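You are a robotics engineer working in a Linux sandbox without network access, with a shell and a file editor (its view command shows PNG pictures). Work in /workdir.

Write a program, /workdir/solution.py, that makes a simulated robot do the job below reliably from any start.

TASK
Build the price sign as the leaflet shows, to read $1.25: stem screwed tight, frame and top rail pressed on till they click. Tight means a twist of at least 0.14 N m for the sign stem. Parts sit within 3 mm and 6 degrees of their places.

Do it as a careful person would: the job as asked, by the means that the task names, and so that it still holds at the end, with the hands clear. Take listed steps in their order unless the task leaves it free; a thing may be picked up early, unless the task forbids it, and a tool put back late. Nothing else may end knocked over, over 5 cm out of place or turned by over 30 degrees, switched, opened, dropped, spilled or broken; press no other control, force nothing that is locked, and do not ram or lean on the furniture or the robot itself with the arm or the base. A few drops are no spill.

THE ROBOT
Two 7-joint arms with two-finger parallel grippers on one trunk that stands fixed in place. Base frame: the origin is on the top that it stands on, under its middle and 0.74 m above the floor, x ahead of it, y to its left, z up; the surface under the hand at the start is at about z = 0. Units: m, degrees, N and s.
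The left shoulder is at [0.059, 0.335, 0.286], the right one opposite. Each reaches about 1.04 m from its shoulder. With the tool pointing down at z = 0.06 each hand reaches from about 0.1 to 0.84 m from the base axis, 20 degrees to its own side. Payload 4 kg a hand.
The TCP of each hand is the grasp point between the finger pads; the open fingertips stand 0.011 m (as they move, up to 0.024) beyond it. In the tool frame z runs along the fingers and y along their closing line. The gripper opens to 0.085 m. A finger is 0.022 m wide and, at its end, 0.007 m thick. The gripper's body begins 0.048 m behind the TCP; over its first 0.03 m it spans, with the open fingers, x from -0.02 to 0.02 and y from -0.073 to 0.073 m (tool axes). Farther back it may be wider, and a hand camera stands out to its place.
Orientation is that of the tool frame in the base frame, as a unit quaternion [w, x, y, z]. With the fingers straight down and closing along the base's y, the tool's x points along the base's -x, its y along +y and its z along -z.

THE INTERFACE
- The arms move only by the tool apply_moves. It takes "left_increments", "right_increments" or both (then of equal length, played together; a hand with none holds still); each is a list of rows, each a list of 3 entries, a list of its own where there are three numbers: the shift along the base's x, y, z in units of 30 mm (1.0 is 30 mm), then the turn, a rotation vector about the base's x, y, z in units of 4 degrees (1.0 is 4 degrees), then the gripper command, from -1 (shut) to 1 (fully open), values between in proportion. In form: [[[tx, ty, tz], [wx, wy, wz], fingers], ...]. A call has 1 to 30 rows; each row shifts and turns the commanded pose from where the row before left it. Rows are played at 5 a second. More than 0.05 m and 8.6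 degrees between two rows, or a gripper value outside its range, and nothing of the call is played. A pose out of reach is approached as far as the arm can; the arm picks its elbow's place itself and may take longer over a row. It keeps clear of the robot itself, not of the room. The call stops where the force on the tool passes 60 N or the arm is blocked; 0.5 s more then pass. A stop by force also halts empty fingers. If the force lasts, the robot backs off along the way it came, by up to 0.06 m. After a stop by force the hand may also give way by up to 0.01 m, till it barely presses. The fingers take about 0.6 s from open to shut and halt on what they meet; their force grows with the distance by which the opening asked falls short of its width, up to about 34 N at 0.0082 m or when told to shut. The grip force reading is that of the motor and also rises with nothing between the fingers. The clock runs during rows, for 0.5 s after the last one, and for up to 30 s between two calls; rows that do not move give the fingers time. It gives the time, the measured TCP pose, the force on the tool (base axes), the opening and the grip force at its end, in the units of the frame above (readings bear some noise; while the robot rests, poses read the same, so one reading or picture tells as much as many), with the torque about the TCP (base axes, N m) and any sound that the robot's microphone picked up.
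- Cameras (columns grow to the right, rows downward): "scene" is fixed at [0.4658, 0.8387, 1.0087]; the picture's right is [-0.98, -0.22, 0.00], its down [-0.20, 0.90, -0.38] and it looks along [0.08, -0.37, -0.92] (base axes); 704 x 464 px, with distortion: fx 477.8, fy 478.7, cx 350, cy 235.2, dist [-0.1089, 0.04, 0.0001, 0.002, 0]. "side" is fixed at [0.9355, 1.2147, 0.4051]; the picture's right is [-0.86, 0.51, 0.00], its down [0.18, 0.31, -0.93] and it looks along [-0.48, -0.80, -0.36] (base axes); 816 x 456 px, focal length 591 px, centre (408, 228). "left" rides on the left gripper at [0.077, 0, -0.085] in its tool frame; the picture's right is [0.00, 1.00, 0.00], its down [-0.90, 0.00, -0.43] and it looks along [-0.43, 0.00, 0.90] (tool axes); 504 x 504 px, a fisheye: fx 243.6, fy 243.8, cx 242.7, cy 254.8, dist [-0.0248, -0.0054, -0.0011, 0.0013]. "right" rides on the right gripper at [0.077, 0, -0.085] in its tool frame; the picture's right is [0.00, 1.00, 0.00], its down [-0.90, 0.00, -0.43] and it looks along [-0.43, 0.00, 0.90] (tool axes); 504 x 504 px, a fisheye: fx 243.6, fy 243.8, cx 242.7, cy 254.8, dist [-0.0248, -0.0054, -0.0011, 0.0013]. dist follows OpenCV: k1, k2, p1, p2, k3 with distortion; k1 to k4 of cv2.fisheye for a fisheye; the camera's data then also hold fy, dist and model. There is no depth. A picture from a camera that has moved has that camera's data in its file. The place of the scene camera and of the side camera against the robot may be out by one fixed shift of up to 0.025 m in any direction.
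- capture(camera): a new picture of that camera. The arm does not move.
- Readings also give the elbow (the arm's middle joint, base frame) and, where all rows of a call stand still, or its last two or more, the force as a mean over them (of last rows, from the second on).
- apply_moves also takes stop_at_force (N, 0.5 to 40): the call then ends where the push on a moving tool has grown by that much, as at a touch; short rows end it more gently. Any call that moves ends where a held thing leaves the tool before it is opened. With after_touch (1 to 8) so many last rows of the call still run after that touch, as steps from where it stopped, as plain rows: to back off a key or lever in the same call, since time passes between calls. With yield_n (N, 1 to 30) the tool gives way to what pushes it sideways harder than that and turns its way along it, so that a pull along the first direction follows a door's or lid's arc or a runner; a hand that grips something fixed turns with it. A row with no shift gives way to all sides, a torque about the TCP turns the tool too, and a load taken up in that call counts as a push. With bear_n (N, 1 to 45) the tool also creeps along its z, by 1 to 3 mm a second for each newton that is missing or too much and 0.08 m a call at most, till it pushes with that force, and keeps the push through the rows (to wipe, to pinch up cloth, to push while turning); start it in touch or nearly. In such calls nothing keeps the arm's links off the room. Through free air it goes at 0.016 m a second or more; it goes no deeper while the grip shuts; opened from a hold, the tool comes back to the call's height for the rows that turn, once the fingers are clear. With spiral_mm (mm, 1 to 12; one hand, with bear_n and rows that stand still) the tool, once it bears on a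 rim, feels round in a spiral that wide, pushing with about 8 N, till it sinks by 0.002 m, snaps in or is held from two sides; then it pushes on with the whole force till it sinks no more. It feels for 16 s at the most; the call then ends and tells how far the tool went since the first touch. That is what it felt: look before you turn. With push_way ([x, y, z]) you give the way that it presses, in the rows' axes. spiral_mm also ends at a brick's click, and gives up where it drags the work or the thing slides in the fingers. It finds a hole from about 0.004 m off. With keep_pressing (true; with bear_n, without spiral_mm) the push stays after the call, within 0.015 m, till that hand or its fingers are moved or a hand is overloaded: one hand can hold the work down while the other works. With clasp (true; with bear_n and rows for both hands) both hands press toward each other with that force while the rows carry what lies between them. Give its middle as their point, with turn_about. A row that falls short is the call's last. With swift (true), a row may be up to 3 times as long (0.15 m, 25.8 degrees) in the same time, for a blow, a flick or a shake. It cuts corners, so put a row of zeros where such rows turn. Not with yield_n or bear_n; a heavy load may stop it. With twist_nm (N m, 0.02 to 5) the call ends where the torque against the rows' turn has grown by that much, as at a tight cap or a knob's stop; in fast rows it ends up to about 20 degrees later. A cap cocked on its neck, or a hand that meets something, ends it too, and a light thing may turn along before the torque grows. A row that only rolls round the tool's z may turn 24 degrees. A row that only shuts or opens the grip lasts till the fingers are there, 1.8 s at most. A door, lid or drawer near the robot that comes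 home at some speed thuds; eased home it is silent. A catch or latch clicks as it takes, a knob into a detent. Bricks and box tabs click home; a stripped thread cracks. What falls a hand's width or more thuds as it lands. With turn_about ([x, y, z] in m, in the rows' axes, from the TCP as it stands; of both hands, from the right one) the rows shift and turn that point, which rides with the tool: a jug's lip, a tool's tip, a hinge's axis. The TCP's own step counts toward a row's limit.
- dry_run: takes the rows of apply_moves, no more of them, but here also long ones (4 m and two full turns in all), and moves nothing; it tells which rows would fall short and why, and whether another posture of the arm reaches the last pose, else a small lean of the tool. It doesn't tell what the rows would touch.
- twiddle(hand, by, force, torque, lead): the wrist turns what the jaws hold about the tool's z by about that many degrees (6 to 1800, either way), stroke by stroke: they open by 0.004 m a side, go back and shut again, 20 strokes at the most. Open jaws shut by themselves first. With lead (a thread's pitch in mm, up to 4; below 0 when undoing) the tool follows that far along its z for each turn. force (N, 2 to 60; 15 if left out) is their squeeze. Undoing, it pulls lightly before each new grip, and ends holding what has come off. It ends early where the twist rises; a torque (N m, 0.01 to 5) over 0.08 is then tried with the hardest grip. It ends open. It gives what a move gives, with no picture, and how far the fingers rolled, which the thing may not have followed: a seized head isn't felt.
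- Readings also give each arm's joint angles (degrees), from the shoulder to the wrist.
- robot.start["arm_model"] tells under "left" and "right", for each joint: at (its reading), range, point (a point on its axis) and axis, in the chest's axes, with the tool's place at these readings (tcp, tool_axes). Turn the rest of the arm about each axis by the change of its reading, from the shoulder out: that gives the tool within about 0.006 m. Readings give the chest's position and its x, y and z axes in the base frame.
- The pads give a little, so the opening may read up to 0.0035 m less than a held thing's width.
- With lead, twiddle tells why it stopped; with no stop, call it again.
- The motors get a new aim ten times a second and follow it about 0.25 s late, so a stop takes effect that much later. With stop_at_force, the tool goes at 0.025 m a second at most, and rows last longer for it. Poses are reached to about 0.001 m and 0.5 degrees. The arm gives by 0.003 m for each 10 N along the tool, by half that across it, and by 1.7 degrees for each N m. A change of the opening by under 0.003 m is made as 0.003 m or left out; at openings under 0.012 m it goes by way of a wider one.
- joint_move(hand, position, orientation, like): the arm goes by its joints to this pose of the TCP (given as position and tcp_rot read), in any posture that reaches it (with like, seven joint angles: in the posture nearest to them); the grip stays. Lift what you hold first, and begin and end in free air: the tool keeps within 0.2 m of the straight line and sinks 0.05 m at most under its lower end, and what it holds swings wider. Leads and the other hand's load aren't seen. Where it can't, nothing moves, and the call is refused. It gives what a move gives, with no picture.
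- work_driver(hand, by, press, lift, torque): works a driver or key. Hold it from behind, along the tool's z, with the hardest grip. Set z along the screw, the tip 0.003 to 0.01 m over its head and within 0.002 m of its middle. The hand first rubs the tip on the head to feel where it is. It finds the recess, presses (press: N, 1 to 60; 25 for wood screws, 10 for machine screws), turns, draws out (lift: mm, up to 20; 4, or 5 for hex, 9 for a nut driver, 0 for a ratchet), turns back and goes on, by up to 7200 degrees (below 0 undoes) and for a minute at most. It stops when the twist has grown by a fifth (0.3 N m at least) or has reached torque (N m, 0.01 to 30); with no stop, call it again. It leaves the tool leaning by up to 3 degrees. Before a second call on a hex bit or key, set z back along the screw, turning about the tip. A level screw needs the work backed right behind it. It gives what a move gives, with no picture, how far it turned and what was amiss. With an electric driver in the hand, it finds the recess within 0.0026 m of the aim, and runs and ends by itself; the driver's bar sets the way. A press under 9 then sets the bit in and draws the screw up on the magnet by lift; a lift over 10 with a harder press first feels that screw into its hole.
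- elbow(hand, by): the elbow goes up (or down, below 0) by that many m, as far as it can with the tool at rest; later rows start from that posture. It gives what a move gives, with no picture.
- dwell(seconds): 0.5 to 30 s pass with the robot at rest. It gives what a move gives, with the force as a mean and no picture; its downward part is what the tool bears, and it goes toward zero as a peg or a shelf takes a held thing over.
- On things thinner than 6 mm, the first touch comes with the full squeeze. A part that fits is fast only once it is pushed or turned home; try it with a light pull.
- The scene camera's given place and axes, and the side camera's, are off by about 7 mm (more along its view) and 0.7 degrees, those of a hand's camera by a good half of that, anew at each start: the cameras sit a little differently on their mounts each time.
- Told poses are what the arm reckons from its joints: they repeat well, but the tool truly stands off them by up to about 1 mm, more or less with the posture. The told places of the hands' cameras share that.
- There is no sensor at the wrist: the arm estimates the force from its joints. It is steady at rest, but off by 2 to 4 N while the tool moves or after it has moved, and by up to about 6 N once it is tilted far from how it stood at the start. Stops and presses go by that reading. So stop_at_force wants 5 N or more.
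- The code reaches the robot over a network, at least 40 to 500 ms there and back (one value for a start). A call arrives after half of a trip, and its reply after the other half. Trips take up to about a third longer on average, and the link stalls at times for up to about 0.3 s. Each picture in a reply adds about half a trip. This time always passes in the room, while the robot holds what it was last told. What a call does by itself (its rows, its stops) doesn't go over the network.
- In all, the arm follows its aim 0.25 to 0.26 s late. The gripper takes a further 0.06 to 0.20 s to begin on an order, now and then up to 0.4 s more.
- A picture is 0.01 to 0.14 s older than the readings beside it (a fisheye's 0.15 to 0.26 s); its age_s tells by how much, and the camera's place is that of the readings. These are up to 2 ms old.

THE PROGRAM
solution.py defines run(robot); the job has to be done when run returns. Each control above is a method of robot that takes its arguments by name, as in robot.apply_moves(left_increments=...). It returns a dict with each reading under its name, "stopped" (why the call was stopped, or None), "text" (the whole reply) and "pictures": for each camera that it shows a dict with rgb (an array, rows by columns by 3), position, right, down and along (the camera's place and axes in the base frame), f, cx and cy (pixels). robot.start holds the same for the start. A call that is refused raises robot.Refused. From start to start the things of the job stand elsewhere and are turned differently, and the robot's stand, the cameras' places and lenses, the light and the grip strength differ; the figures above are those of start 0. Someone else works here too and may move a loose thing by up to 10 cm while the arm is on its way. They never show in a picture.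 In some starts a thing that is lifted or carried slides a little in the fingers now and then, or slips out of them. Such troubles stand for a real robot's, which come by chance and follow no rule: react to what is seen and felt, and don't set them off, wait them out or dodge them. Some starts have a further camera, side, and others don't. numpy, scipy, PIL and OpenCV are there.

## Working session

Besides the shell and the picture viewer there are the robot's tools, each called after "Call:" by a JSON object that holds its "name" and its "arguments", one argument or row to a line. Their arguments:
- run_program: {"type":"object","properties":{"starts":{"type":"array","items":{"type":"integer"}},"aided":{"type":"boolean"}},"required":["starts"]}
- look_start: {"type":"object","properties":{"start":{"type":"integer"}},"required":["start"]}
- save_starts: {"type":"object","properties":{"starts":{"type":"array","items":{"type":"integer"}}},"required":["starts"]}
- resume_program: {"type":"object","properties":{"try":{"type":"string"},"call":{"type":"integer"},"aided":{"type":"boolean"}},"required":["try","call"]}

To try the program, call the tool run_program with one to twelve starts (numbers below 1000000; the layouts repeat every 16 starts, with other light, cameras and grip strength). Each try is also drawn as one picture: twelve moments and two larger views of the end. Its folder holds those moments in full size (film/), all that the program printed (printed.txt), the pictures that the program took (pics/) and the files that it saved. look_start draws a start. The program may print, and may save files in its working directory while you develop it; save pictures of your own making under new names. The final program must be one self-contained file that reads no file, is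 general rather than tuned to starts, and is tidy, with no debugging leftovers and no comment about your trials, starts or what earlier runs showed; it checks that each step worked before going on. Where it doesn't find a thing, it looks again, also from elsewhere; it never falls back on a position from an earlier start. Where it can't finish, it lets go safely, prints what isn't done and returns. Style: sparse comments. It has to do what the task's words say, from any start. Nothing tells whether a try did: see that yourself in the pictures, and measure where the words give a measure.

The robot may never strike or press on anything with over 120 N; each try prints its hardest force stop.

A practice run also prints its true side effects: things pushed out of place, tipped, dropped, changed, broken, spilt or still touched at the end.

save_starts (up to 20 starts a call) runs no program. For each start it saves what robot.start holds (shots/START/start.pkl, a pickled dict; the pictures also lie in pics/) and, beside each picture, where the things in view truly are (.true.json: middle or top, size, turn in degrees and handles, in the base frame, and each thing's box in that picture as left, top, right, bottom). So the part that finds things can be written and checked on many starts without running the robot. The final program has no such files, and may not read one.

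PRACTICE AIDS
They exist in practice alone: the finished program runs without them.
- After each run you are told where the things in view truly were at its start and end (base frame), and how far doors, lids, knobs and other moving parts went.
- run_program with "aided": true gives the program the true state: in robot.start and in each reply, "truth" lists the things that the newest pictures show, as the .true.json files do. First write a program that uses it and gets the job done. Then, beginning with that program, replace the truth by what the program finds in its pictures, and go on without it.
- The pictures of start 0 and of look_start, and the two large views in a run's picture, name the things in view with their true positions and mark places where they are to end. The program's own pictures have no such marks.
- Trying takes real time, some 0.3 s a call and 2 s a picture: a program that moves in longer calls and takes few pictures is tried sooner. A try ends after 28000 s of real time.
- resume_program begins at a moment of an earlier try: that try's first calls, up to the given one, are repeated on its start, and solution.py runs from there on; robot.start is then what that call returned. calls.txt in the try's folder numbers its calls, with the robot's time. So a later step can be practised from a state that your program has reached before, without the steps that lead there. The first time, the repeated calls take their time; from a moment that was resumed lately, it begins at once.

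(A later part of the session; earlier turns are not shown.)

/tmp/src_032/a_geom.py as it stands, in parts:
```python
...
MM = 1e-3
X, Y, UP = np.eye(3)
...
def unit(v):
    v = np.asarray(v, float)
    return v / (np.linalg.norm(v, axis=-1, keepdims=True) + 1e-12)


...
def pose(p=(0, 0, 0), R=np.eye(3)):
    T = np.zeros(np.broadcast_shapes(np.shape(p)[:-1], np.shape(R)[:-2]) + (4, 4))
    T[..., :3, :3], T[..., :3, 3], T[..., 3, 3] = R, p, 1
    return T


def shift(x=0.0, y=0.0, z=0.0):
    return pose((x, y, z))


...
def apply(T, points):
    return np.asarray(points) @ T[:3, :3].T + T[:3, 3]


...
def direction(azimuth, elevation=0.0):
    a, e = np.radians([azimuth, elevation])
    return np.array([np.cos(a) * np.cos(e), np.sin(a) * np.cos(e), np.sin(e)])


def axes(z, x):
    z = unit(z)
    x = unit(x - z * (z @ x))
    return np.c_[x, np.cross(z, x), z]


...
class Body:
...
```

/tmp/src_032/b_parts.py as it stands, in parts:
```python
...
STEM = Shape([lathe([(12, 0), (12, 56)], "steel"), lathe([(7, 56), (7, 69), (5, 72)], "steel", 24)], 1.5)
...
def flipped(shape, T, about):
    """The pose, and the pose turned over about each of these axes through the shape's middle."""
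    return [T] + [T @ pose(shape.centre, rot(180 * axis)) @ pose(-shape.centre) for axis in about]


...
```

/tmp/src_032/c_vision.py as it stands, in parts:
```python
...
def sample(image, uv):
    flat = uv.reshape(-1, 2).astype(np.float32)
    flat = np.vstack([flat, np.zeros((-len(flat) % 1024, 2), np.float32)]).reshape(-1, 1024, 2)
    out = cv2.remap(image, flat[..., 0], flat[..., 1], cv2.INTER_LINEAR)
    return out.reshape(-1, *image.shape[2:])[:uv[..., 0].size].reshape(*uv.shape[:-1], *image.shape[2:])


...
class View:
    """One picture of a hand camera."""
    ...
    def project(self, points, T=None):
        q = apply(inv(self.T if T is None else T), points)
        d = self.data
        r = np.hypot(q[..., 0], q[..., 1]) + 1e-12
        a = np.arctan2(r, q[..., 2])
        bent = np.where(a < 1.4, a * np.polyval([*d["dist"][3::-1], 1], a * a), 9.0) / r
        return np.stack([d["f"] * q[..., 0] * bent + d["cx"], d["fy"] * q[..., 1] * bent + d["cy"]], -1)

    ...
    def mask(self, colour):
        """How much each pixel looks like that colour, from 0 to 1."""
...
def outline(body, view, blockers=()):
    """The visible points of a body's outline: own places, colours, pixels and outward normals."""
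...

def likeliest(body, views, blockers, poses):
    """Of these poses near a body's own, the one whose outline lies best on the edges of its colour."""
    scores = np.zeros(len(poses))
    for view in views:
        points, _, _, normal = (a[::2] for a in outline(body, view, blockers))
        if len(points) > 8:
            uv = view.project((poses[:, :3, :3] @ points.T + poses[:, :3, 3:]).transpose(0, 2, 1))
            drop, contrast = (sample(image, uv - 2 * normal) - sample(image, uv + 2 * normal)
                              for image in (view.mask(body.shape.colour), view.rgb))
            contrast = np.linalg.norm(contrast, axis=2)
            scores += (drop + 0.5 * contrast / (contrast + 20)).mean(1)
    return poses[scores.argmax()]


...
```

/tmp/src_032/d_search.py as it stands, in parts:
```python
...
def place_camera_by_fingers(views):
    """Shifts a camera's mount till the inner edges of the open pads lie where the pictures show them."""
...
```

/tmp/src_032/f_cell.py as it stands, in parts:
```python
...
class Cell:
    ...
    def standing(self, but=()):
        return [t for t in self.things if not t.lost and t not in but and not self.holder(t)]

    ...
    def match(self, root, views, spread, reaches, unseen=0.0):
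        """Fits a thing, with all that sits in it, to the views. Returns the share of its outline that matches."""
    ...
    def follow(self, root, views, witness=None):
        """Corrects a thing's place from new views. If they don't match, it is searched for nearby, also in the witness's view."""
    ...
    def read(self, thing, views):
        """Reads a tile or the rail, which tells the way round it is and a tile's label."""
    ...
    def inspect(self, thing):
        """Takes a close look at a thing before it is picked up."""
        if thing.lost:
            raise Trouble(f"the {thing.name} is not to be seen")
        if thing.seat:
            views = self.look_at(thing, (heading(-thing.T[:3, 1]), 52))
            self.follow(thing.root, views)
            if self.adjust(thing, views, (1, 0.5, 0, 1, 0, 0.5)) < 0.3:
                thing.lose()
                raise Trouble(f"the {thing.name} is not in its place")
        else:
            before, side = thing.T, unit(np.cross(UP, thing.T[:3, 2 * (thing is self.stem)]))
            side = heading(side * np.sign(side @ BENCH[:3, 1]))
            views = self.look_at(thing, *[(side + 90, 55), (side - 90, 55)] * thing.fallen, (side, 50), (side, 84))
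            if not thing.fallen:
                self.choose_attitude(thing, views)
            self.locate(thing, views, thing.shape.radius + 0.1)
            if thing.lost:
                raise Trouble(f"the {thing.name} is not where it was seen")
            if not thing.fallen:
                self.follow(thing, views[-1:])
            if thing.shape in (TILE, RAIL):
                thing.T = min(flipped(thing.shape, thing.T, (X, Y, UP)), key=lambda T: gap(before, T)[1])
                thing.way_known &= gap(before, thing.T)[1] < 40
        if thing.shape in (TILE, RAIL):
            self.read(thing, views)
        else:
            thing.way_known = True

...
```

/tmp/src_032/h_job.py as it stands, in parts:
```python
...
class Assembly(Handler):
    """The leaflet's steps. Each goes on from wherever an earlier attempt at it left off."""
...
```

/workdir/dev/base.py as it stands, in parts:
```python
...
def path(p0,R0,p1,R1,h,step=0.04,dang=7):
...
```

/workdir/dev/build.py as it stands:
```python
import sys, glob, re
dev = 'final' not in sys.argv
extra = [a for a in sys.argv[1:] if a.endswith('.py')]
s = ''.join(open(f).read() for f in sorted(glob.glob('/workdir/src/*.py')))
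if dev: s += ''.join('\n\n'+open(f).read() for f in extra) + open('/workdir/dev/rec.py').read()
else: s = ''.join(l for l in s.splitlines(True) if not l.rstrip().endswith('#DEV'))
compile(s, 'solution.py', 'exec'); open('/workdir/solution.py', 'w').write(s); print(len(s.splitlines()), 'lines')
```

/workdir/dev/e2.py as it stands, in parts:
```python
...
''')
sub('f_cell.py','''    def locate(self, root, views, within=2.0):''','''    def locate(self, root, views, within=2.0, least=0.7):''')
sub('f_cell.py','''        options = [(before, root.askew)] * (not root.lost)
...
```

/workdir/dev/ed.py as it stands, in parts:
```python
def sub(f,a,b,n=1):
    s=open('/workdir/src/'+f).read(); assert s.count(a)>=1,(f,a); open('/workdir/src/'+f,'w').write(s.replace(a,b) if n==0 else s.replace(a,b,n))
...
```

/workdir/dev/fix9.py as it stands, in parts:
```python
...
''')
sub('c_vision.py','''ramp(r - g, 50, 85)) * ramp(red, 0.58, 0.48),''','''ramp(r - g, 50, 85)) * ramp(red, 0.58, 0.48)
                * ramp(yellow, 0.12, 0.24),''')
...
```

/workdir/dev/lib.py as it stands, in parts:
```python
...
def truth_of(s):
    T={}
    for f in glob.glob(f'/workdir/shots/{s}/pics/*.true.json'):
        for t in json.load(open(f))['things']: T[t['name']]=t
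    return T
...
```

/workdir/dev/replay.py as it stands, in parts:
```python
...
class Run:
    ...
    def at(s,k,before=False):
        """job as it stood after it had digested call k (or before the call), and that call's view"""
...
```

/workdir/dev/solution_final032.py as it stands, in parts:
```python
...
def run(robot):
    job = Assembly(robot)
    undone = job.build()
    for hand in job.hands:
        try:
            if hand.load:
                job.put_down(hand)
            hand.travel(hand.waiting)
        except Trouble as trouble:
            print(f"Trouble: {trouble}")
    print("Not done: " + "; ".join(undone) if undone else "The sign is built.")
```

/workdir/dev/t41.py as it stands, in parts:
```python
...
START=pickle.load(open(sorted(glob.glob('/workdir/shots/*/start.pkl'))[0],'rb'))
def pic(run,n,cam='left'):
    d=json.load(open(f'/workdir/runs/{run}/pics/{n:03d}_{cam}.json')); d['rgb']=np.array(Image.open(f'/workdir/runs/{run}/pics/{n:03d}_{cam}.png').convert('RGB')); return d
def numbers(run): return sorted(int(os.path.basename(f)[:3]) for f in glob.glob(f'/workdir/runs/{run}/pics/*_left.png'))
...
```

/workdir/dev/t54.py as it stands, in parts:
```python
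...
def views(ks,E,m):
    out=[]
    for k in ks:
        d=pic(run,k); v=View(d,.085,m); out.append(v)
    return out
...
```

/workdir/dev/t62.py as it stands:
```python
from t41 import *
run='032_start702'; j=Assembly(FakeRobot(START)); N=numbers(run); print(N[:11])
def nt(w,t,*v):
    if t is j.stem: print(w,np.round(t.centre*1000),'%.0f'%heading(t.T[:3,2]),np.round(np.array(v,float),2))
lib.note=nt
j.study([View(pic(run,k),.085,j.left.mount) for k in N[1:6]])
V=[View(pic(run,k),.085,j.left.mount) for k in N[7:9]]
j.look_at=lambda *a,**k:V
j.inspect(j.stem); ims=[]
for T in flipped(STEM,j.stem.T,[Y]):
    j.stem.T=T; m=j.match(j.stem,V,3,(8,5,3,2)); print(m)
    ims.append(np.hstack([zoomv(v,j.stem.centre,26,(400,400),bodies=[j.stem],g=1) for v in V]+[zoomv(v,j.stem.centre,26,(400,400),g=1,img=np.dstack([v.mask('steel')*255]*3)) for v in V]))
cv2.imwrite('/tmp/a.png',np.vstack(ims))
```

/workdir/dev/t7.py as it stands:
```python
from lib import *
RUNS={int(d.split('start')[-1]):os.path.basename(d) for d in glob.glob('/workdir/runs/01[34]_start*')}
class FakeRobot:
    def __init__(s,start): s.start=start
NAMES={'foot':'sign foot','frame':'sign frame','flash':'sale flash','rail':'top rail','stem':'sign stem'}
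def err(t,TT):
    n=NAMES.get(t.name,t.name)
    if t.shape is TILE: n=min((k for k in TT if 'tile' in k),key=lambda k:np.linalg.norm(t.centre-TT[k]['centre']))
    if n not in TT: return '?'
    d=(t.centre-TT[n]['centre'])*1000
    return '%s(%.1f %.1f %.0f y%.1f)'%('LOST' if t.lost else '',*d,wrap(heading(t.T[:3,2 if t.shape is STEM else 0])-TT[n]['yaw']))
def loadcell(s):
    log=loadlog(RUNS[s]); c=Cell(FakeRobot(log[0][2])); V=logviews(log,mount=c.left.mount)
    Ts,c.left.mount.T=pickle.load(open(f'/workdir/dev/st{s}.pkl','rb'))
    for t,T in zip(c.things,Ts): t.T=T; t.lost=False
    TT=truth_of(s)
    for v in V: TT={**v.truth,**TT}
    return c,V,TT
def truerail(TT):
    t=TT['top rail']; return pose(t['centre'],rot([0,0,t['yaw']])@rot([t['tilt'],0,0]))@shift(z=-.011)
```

View /tmp/a.png

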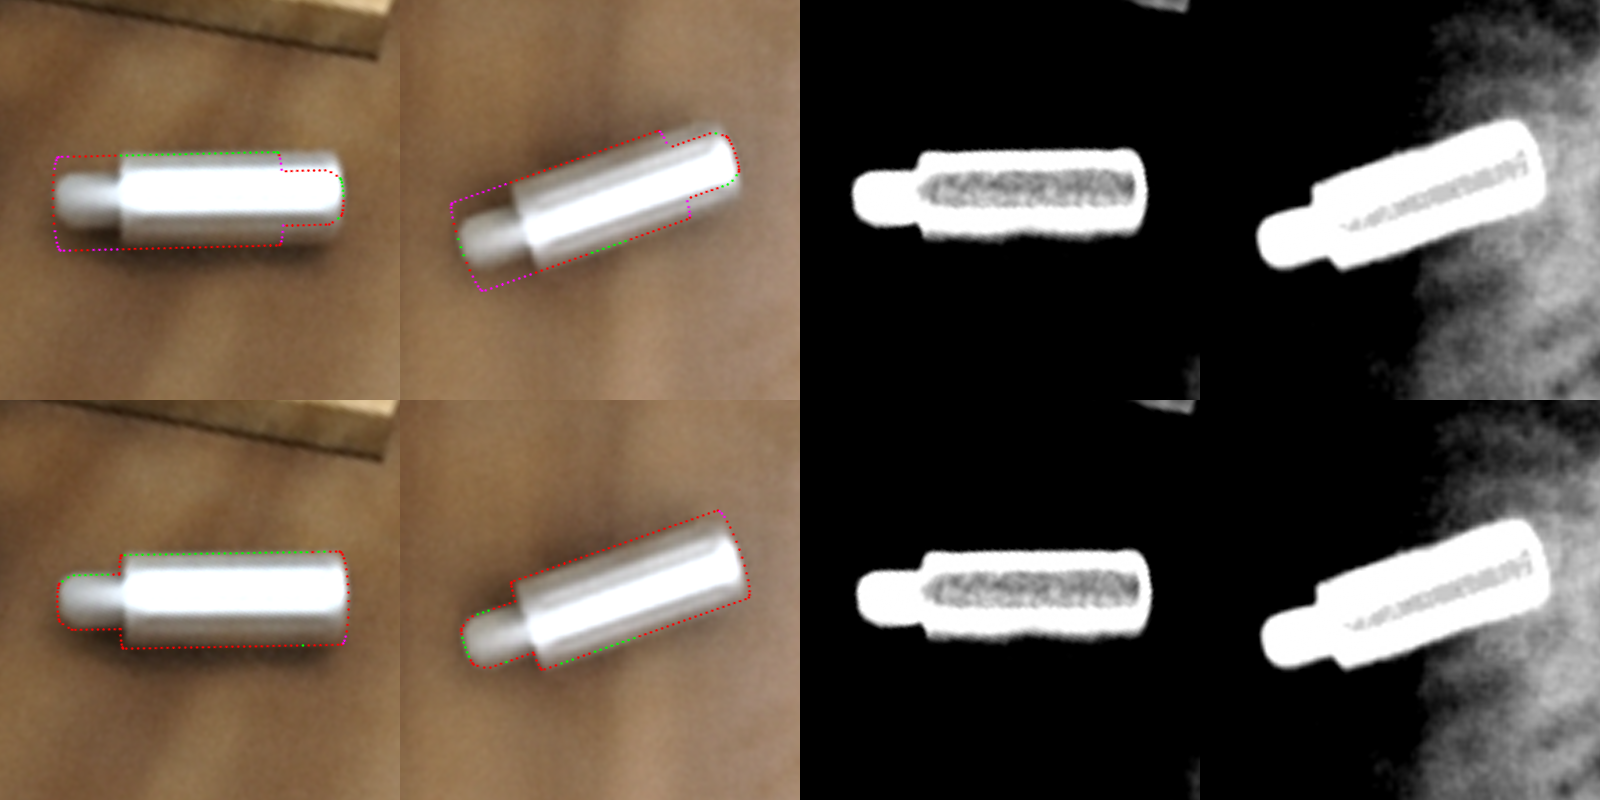

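```bash
cd /workdir/dev; cat /tmp/m1 /tmp/m2 | grep -v "BUMP left rail" | tr '\n' ' ' | sed 's/The sign is built.//g; s/==/\n/g' | awk '{printf "%s:%s%s/%s ", $1,$2,$3,$5}'; echo; cat > t63.py <<'EOF'
from t41 import *
def agreement(body, views, blockers):
    s=0
    for view in views:
        points, _, uv, normal = outline(body, view, blockers)
        if len(points) > 8:
            drop, contrast = (sample(image, uv - 2 * normal) - sample(image, uv + 2 * normal) for image in (view.mask(body.shape.colour), view.rgb))
            contrast = np.linalg.norm(contrast, axis=1)
            s += (drop + 0.5 * contrast / (contrast + 20)).mean()
    return s/len(views)
def flank(T,views):
    s=0
    for v in views:
        side=unit(np.cross(T[:3,2],T[:3,3]-v.T[:3,3])); m=[]
        for zs in np.arange(4,13),np.arange(60,69):
            P=apply(T,zs[:,None]*UP*MM)
            m.append([sample(v.mask('steel'),v.project(P+np.array([-r,r])[:,None,None]*MM*side)).mean() for r in (9,15)])
        s+=(m[0][0]-m[0][1])-(m[1][0]-m[1][1])
    return s/len(views)
if __name__=='__main__':
  lib.note=lambda *a:None; out=[]
  runs=[os.path.basename(d) for d in sorted(glob.glob('/workdir/runs/02[5689]_start*')+glob.glob('/workdir/runs/03[12]_start*'))][int(sys.argv[1])::2]
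  for run in runs:
    t=truth_of(int(run[9:])%16)['sign stem']; N=numbers(run); j=Assembly(FakeRobot(START))
    place_camera_by_fingers([View(pic(run,k),.085,j.left.mount) for k in N[1:6]])
    V=[View(pic(run,k),.085,j.left.mount) for k in N[7:9]]
    s=j.stem; s.lost=False; s.T=pose(t['centre'],axes(direction(t['yaw']),direction(t['yaw']+90)))@shift(z=-.036); r=[]
    for T in flipped(STEM,s.T,[Y]):
        s.T=T; m=j.match(s,V,5,(12,8,5,3,2)); r.append((m,agreement(s,V,[]),flank(s.T,V)))
    r=np.array(r); out.append(r[0]-r[1]); print(run[9:],r[0],r[0]-r[1],flush=True) if (r[0]-r[1]<(.08,.2,.8)).any() else 0
  print(len(out),np.median(out,0))
EOF
(OMP_NUM_THREADS=1 python t63.py 0 > /tmp/o1 2>&1 &  OMP_NUM_THREADS=1 python t63.py 1 > /tmp/o2 2>&1; wait); cat /tmp/o1 /tmp/o2
```

```text
:/ 0:OK[]/341 1:OK[]/359 2:OK[]/346 3:OK[]/358 4:OK[]/343 5:OK[]/338 6:/ 8:OK[]/344 9:OK[]/346 10:OK[]/345 11:OK[]/360 12:OK[]/354 13:OK[]/378 14:/ 
412 [0.49 1.09 0.73] [0.04 0.33 1.45]
602 [0.42 1.33 0.7 ] [0.05 0.31 1.19]
709 [0.49 1.01 0.64] [0.04 0.27 1.28]
34 [0.19 0.35 1.45]
407 [0.71 0.98 0.38] [0.18 0.29 0.74]
702 [0.39 1.12 0.65] [-0.05  0.37  1.29]
34 [0.2  0.35 1.47]
```

```bash
cd /workdir/dev; python - <<'EOF'
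from ed import sub,cut
sub('c_vision.py','''def likeliest(body, views, blockers, poses):
    """Of these poses near a body's own, the one whose outline lies best on the edges of its colour."""
''','''def agreement(body, views, blockers, poses):
    """For each of these poses near a body's own, how well its outline lies on the edges of its colour."""
''')
sub('c_vision.py','''    return poses[scores.argmax()]
''','''    return scores


def likeliest(body, views, blockers, poses):
    return poses[agreement(body, views, blockers, poses).argmax()]
''')
sub('f_cell.py','''            if not thing.fallen:
                self.follow(thing, views[-1:])
''','''            if thing is self.stem:  # its shiny edges fit about as well either way round
                thing.T = max(flipped(STEM, thing.T, [Y]),
                              key=lambda T: agreement(Body(STEM, T), views, self.standing([thing]), T[None])[0])
            if not thing.fallen:
                self.follow(thing, views[-1:])
''')
EOF
cat > t64.py <<'EOF'
"""stem way round in recorded runs: at inspections (fallen too) and while held"""
from replay import *
import re
lib.note=lambda *a:None
for d in sorted(glob.glob('/workdir/runs/02[47]_start*')+glob.glob('/workdir/runs/03[03]_start*'))[int(sys.argv[1])::2]:
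    run=os.path.basename(d); L=open(d+'/notes.txt').read().splitlines(); R=Run(run); out=[]
    for l in L:
        m=re.match(r'#(\d+) (located|held) stem',l)
        if not m: continue
        k=int(m[1]); j,v=R.at(k); s=j.stem
        if m[2]=='held':
            if R.log[k-1][0]!='capture' or 'right' not in R.log[k-1][2]['pictures'] or 'left' not in R.log[k][2]['pictures']: continue
            v.hiders=[]; V=[v,R.at(k-1)[1]]
        else:
            if s.lost or 'left' not in R.log[k][2]['pictures']: continue
            ks=[i for i in range(k,max(k-16,0),-1) if R.log[i][0]=='capture' and 'left' in R.log[i][2]['pictures']][:4 if s.fallen else 2]
            V=[R.at(i)[1] for i in ks]
            if np.linalg.norm(v.T[:3,3]-s.centre)>.31: continue
        a=[agreement(Body(STEM,T),V,j.standing([s]),T[None])[0] for T in flipped(STEM,s.T,[Y])]
        out.append('%s%d:%.2f'%('h' if m[2]=='held' else 'F' if s.fallen else 'i',k,a[0]-a[1]))
    print(run[9:],*out,flush=True)
EOF
(OMP_NUM_THREADS=1 python t64.py 0 > /tmp/o1 2>&1 &  OMP_NUM_THREADS=1 python t64.py 1 > /tmp/o2 2>&1; wait); cat /tmp/o1 /tmp/o2; OMP_NUM_THREADS=1 python t62.py | tail -4; cat /tmp/m1 /tmp/m2 | grep -v "BUMP left rail" | tr '\n' ' ' | sed 's/The sign is built.//g; s/==/\n/g' | tail -16 | awk '{printf "%s:%s%s/%s ", $1,$2,$3,$5}'
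```

```text
32 i21:0.92 i38:0.85 h55:0.18 h59:0.08
34 i21:0.87 h39:0.40 h43:0.45
40 i22:1.01 h40:0.94 h44:0.76
43 i21:0.84 h37:0.37 h41:0.56
47 i21:0.91 h38:0.41 h42:0.33
304 i21:0.97 F50:1.70 h66:0.60 h70:0.27
306 i21:0.95 h38:0.51
308 i25:0.88 h42:0.57 h46:0.62
310 i21:0.96 F51:1.73 h67:0.48 h71:0.55
312 i21:0.88 h39:0.83 h43:0.83
314 i22:0.89 F57:1.66 F91:1.39 h109:0.51 h113:0.69
512 i21:0.68 F58:1.51 F82:1.47 h131:0.55 h135:0.34
515 i25:0.86 i44:1.06 F73:1.81 h89:0.46 h93:0.35
519 i21:0.94 i39:1.08 h57:0.49 h61:0.28
523 i21:0.96 h37:0.41 h41:0.73
701 i21:0.94 h39:0.35 h43:0.57
33 i21:0.79 i39:0.80 i62:0.82 h78:0.32 h82:0.51
35 i23:0.82 F55:1.52 h73:0.58 h77:0.61
42 i22:0.81 h41:0.54 h45:0.76
46 i21:0.81 h38:0.15 h42:0.22
54 i21:0.81 h37:0.79 h41:0.64
305 i21:0.88 i43:0.75 h61:0.47 h65:0.65
307 i23:0.89 i42:1.10 h58:0.26 h62:0.40
309 i23:0.87 F53:1.61 F77:1.72 h93:0.36 h97:0.18
311 i21:0.91 h36:0.53 h49:0.20 h54:0.21 h59:0.17 i76:1.01 h92:0.58 h96:0.40
313 i21:0.94 h39:0.52 h43:0.48
315 i19:0.75 h34:0.56 h38:0.33
513 i21:0.82 F50:1.57 F77:1.58 F94:1.47 h111:0.57 h115:0.62
517 i23:0.88 i44:1.03 h61:0.46 h65:0.86
522 i22:0.82 h42:0.50 h46:0.55
525 i22:0.75 F61:1.12 h78:0.38 h82:0.56
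702 i21:0.80 h37:0.91 h41:0.88
located [513. 505.  12.] 155 [0.98]
follow [514. 504.  12.] -26 [ 0.62 -0.88  0.    1.07  0.    1.04  0.  ]
0.3892857142857143
0.4166666666666667
0:OK[]/341 1:OK[]/359 2:OK[]/346 3:OK[]/358 4:OK[]/343 5:OK[]/338 6:OK[]/339 7:/ 8:OK[]/344 9:OK[]/346 10:OK[]/345 11:OK[]/360 12:OK[]/354 13:OK[]/378 14:OK[]/342 15:/ 
```

```bash
cd /workdir/dev; sleep 100; tail -4 /tmp/m1 /tmp/m2; grep -E "meet|yaw|lift|TROUBLE" /tmp/mock_15.txt | cut -c1-90; grep -c meet /tmp/mock_{0,1,2,3,4,5,6,7,8,9,10,11,12,13,14,15}.txt | tr '\n' ' '; for r in 32 33 34 35 40 42 43 46 47 54; do echo -n "$r:$(grep -c meet ../runs/024_start$r/notes.txt) "; done
```

```text
#28 lift stem 0.00 0.00 65.00
#72 yaw frame 0 0.54 0.77 0.84 0.54 0.44 5.70
#72 yaw frame 15 0.55 0.80 0.77 0.54 0.46 2.45
#80 lift frame 0.00 0.00 65.00
#128 lift tile $ 0.00 0.00 65.00
#167 lift tile 1. 0.00 0.00 65.00
#204 lift tile 2 0.00 0.00 65.00
#240 lift tile 5 0.00 0.00 65.00
#278 lift rail 0.00 0.00 65.00
#324 lift flash 0.00 0.00 65.00
/tmp/mock_0.txt:0 /tmp/mock_1.txt:0 /tmp/mock_2.txt:0 /tmp/mock_3.txt:0 /tmp/mock_4.txt:0 /tmp/mock_5.txt:0 /tmp/mock_6.txt:0 /tmp/mock_7.txt:0 /tmp/mock_8.txt:0 /tmp/mock_9.txt:0 /tmp/mock_10.txt:0 /tmp/mock_11.txt:0 /tmp/mock_12.txt:0 /tmp/mock_13.txt:2 /tmp/mock_14.txt:0 /tmp/mock_15.txt:0 32:0 33:0 34:0 35:0 40:0 42:0 43:0 46:0 47:0 54:0 tail: option used in invalid context -- 4
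```

```bash
cd /workdir/dev; tail -n 3 /tmp/m1; tail -n 3 /tmp/m2; grep -E "meet|yaw|lift|TROUBLE" /tmp/mock_13.txt | cut -c1-90; echo; grep -E "meet|yaw|lift|TROUB" ../runs/033_start701/notes.txt | cut -c1-70; echo; grep -E "yaw" ../runs/024_start47/notes.txt | cut -c1-70; for k in 0 1 2 3 4 5 6 7 8 9 10 11 12 14; do echo -n "$k: "; grep yaw /tmp/mock_$k.txt | cut -d' ' -f4- | tr '\n' '|'; echo; done
```

```text
  MOCK BUMP left rail 321
The sign is built.
   OK [] calls 363 pics 79 sim 725 cpu 102
  MOCK BUMP left rail 311
The sign is built.
   OK [] calls 353 pics 76 sim 697 cpu 104
#29 lift stem 0.00 0.00 65.00
#74 yaw frame 0 0.49 0.52 0.64 0.43 0.44 4.78
#74 yaw frame 15 0.94 0.56 0.62 0.45 0.46 4.27
#74 yaw frame -15 0.78 0.51 0.66 0.43 0.43 4.83
#74 yaw frame 30 1.89 0.62 0.61 0.47 0.50 1.11
#82 lift frame 0.00 0.00 65.00
#128 lift tile $ 0.00 0.00 65.00
#163 lift tile 1. 0.00 0.00 65.00
#198 lift tile 2 0.00 0.00 65.00
#234 lift tile 5 0.00 0.00 65.00
#275 lift rail 0.00 0.00 65.00
#285 meet rail 0.92 1.30 -0.17 0.30 -0.01 0.10 0.03
#297 meet rail 0.96 0.47 -0.18 -1.10 0.07 0.13 -0.01
#350 lift flash 0.00 0.00 65.00

#29 lift stem: 0.00 0.00 65.00 ERR -0.8 0.6 0.0 y-0.4
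#75 yaw frame: 0 0.49 0.51 0.64 0.43 0.45 5.59 ERR -215.6 -91.6 70.3 y
#75 yaw frame: 15 0.78 0.54 0.62 0.44 0.47 4.39 ERR -215.6 -91.6 70.3 
#75 yaw frame: -15 0.78 0.51 0.65 0.42 0.44 6.07 ERR -215.6 -91.6 70.3
#75 yaw frame: 30 1.89 0.61 0.61 0.46 0.50 1.78 ERR -215.6 -91.6 70.3 
#84 lift frame: 0.00 0.00 65.00 ERR -0.4 0.7 -0.0 y0.1
#131 lift tile $: 0.00 0.00 65.00 ERR -0.8 0.5 -0.0 y-0.6
#165 lift tile 1.: 0.00 0.00 65.00 ERR -0.4 0.9 -0.0 y0.4
#201 lift tile 2: 0.00 0.00 65.00 ERR -0.2 0.4 -0.0 y-0.4
#238 lift tile 5: 0.00 0.00 65.00 ERR -0.7 0.5 -0.0 y-0.4
#281 lift rail: 0.00 0.00 65.00 ERR 0.3 0.5 0.0 y-0.5
#291 meet rail: 0.71 0.95 -0.11 -0.02 -0.02 -0.15 0.06 ERR 0.2 0.4 -0.
#303 meet rail: 0.87 -0.35 -0.35 -1.59 -0.15 -1.55 -0.03 ERR 0.3 -2.6 
#358 lift flash: 0.00 0.00 65.00 ERR 0.0 0.4 -0.5 y0.1

#73 yaw frame: 0 0.54 0.76 0.84 0.54 0.44 2.84 ERR -185.5 -159.3 70.3 
0: 0 0.49 0.52 0.80 0.52 0.48 0.50|
1: 0 0.49 0.67 1.12 0.98 0.55 0.58|
2: 0 0.72 0.61 0.69 0.42 0.48 0.60|
3: 0 0.50 0.53 0.80 0.47 0.49 0.69|
4: 0 0.56 0.68 0.51 0.40 0.43 0.51|
5: 0 0.49 0.58 1.19 1.56 0.70 0.59|
6: 0 0.49 0.55 1.35 0.60 0.66 0.70|
7: 0 0.71 0.29 0.73 0.41 0.53 0.47|
8: 0 0.57 0.51 1.15 0.47 0.64 0.85|
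9: 0 0.72 0.84 0.80 0.43 0.50 0.54|
10: 0 0.64 0.59 0.78 0.42 0.51 0.62|
11: 0 0.49 0.66 1.28 0.58 0.66 0.68|
12: 0 0.49 0.58 0.93 0.57 0.51 0.61|
14: 0 0.49 0.50 0.96 1.53 0.97 0.54|
```

```bash
cd /workdir; python dev/build.py
```

```text
2033 lines
```

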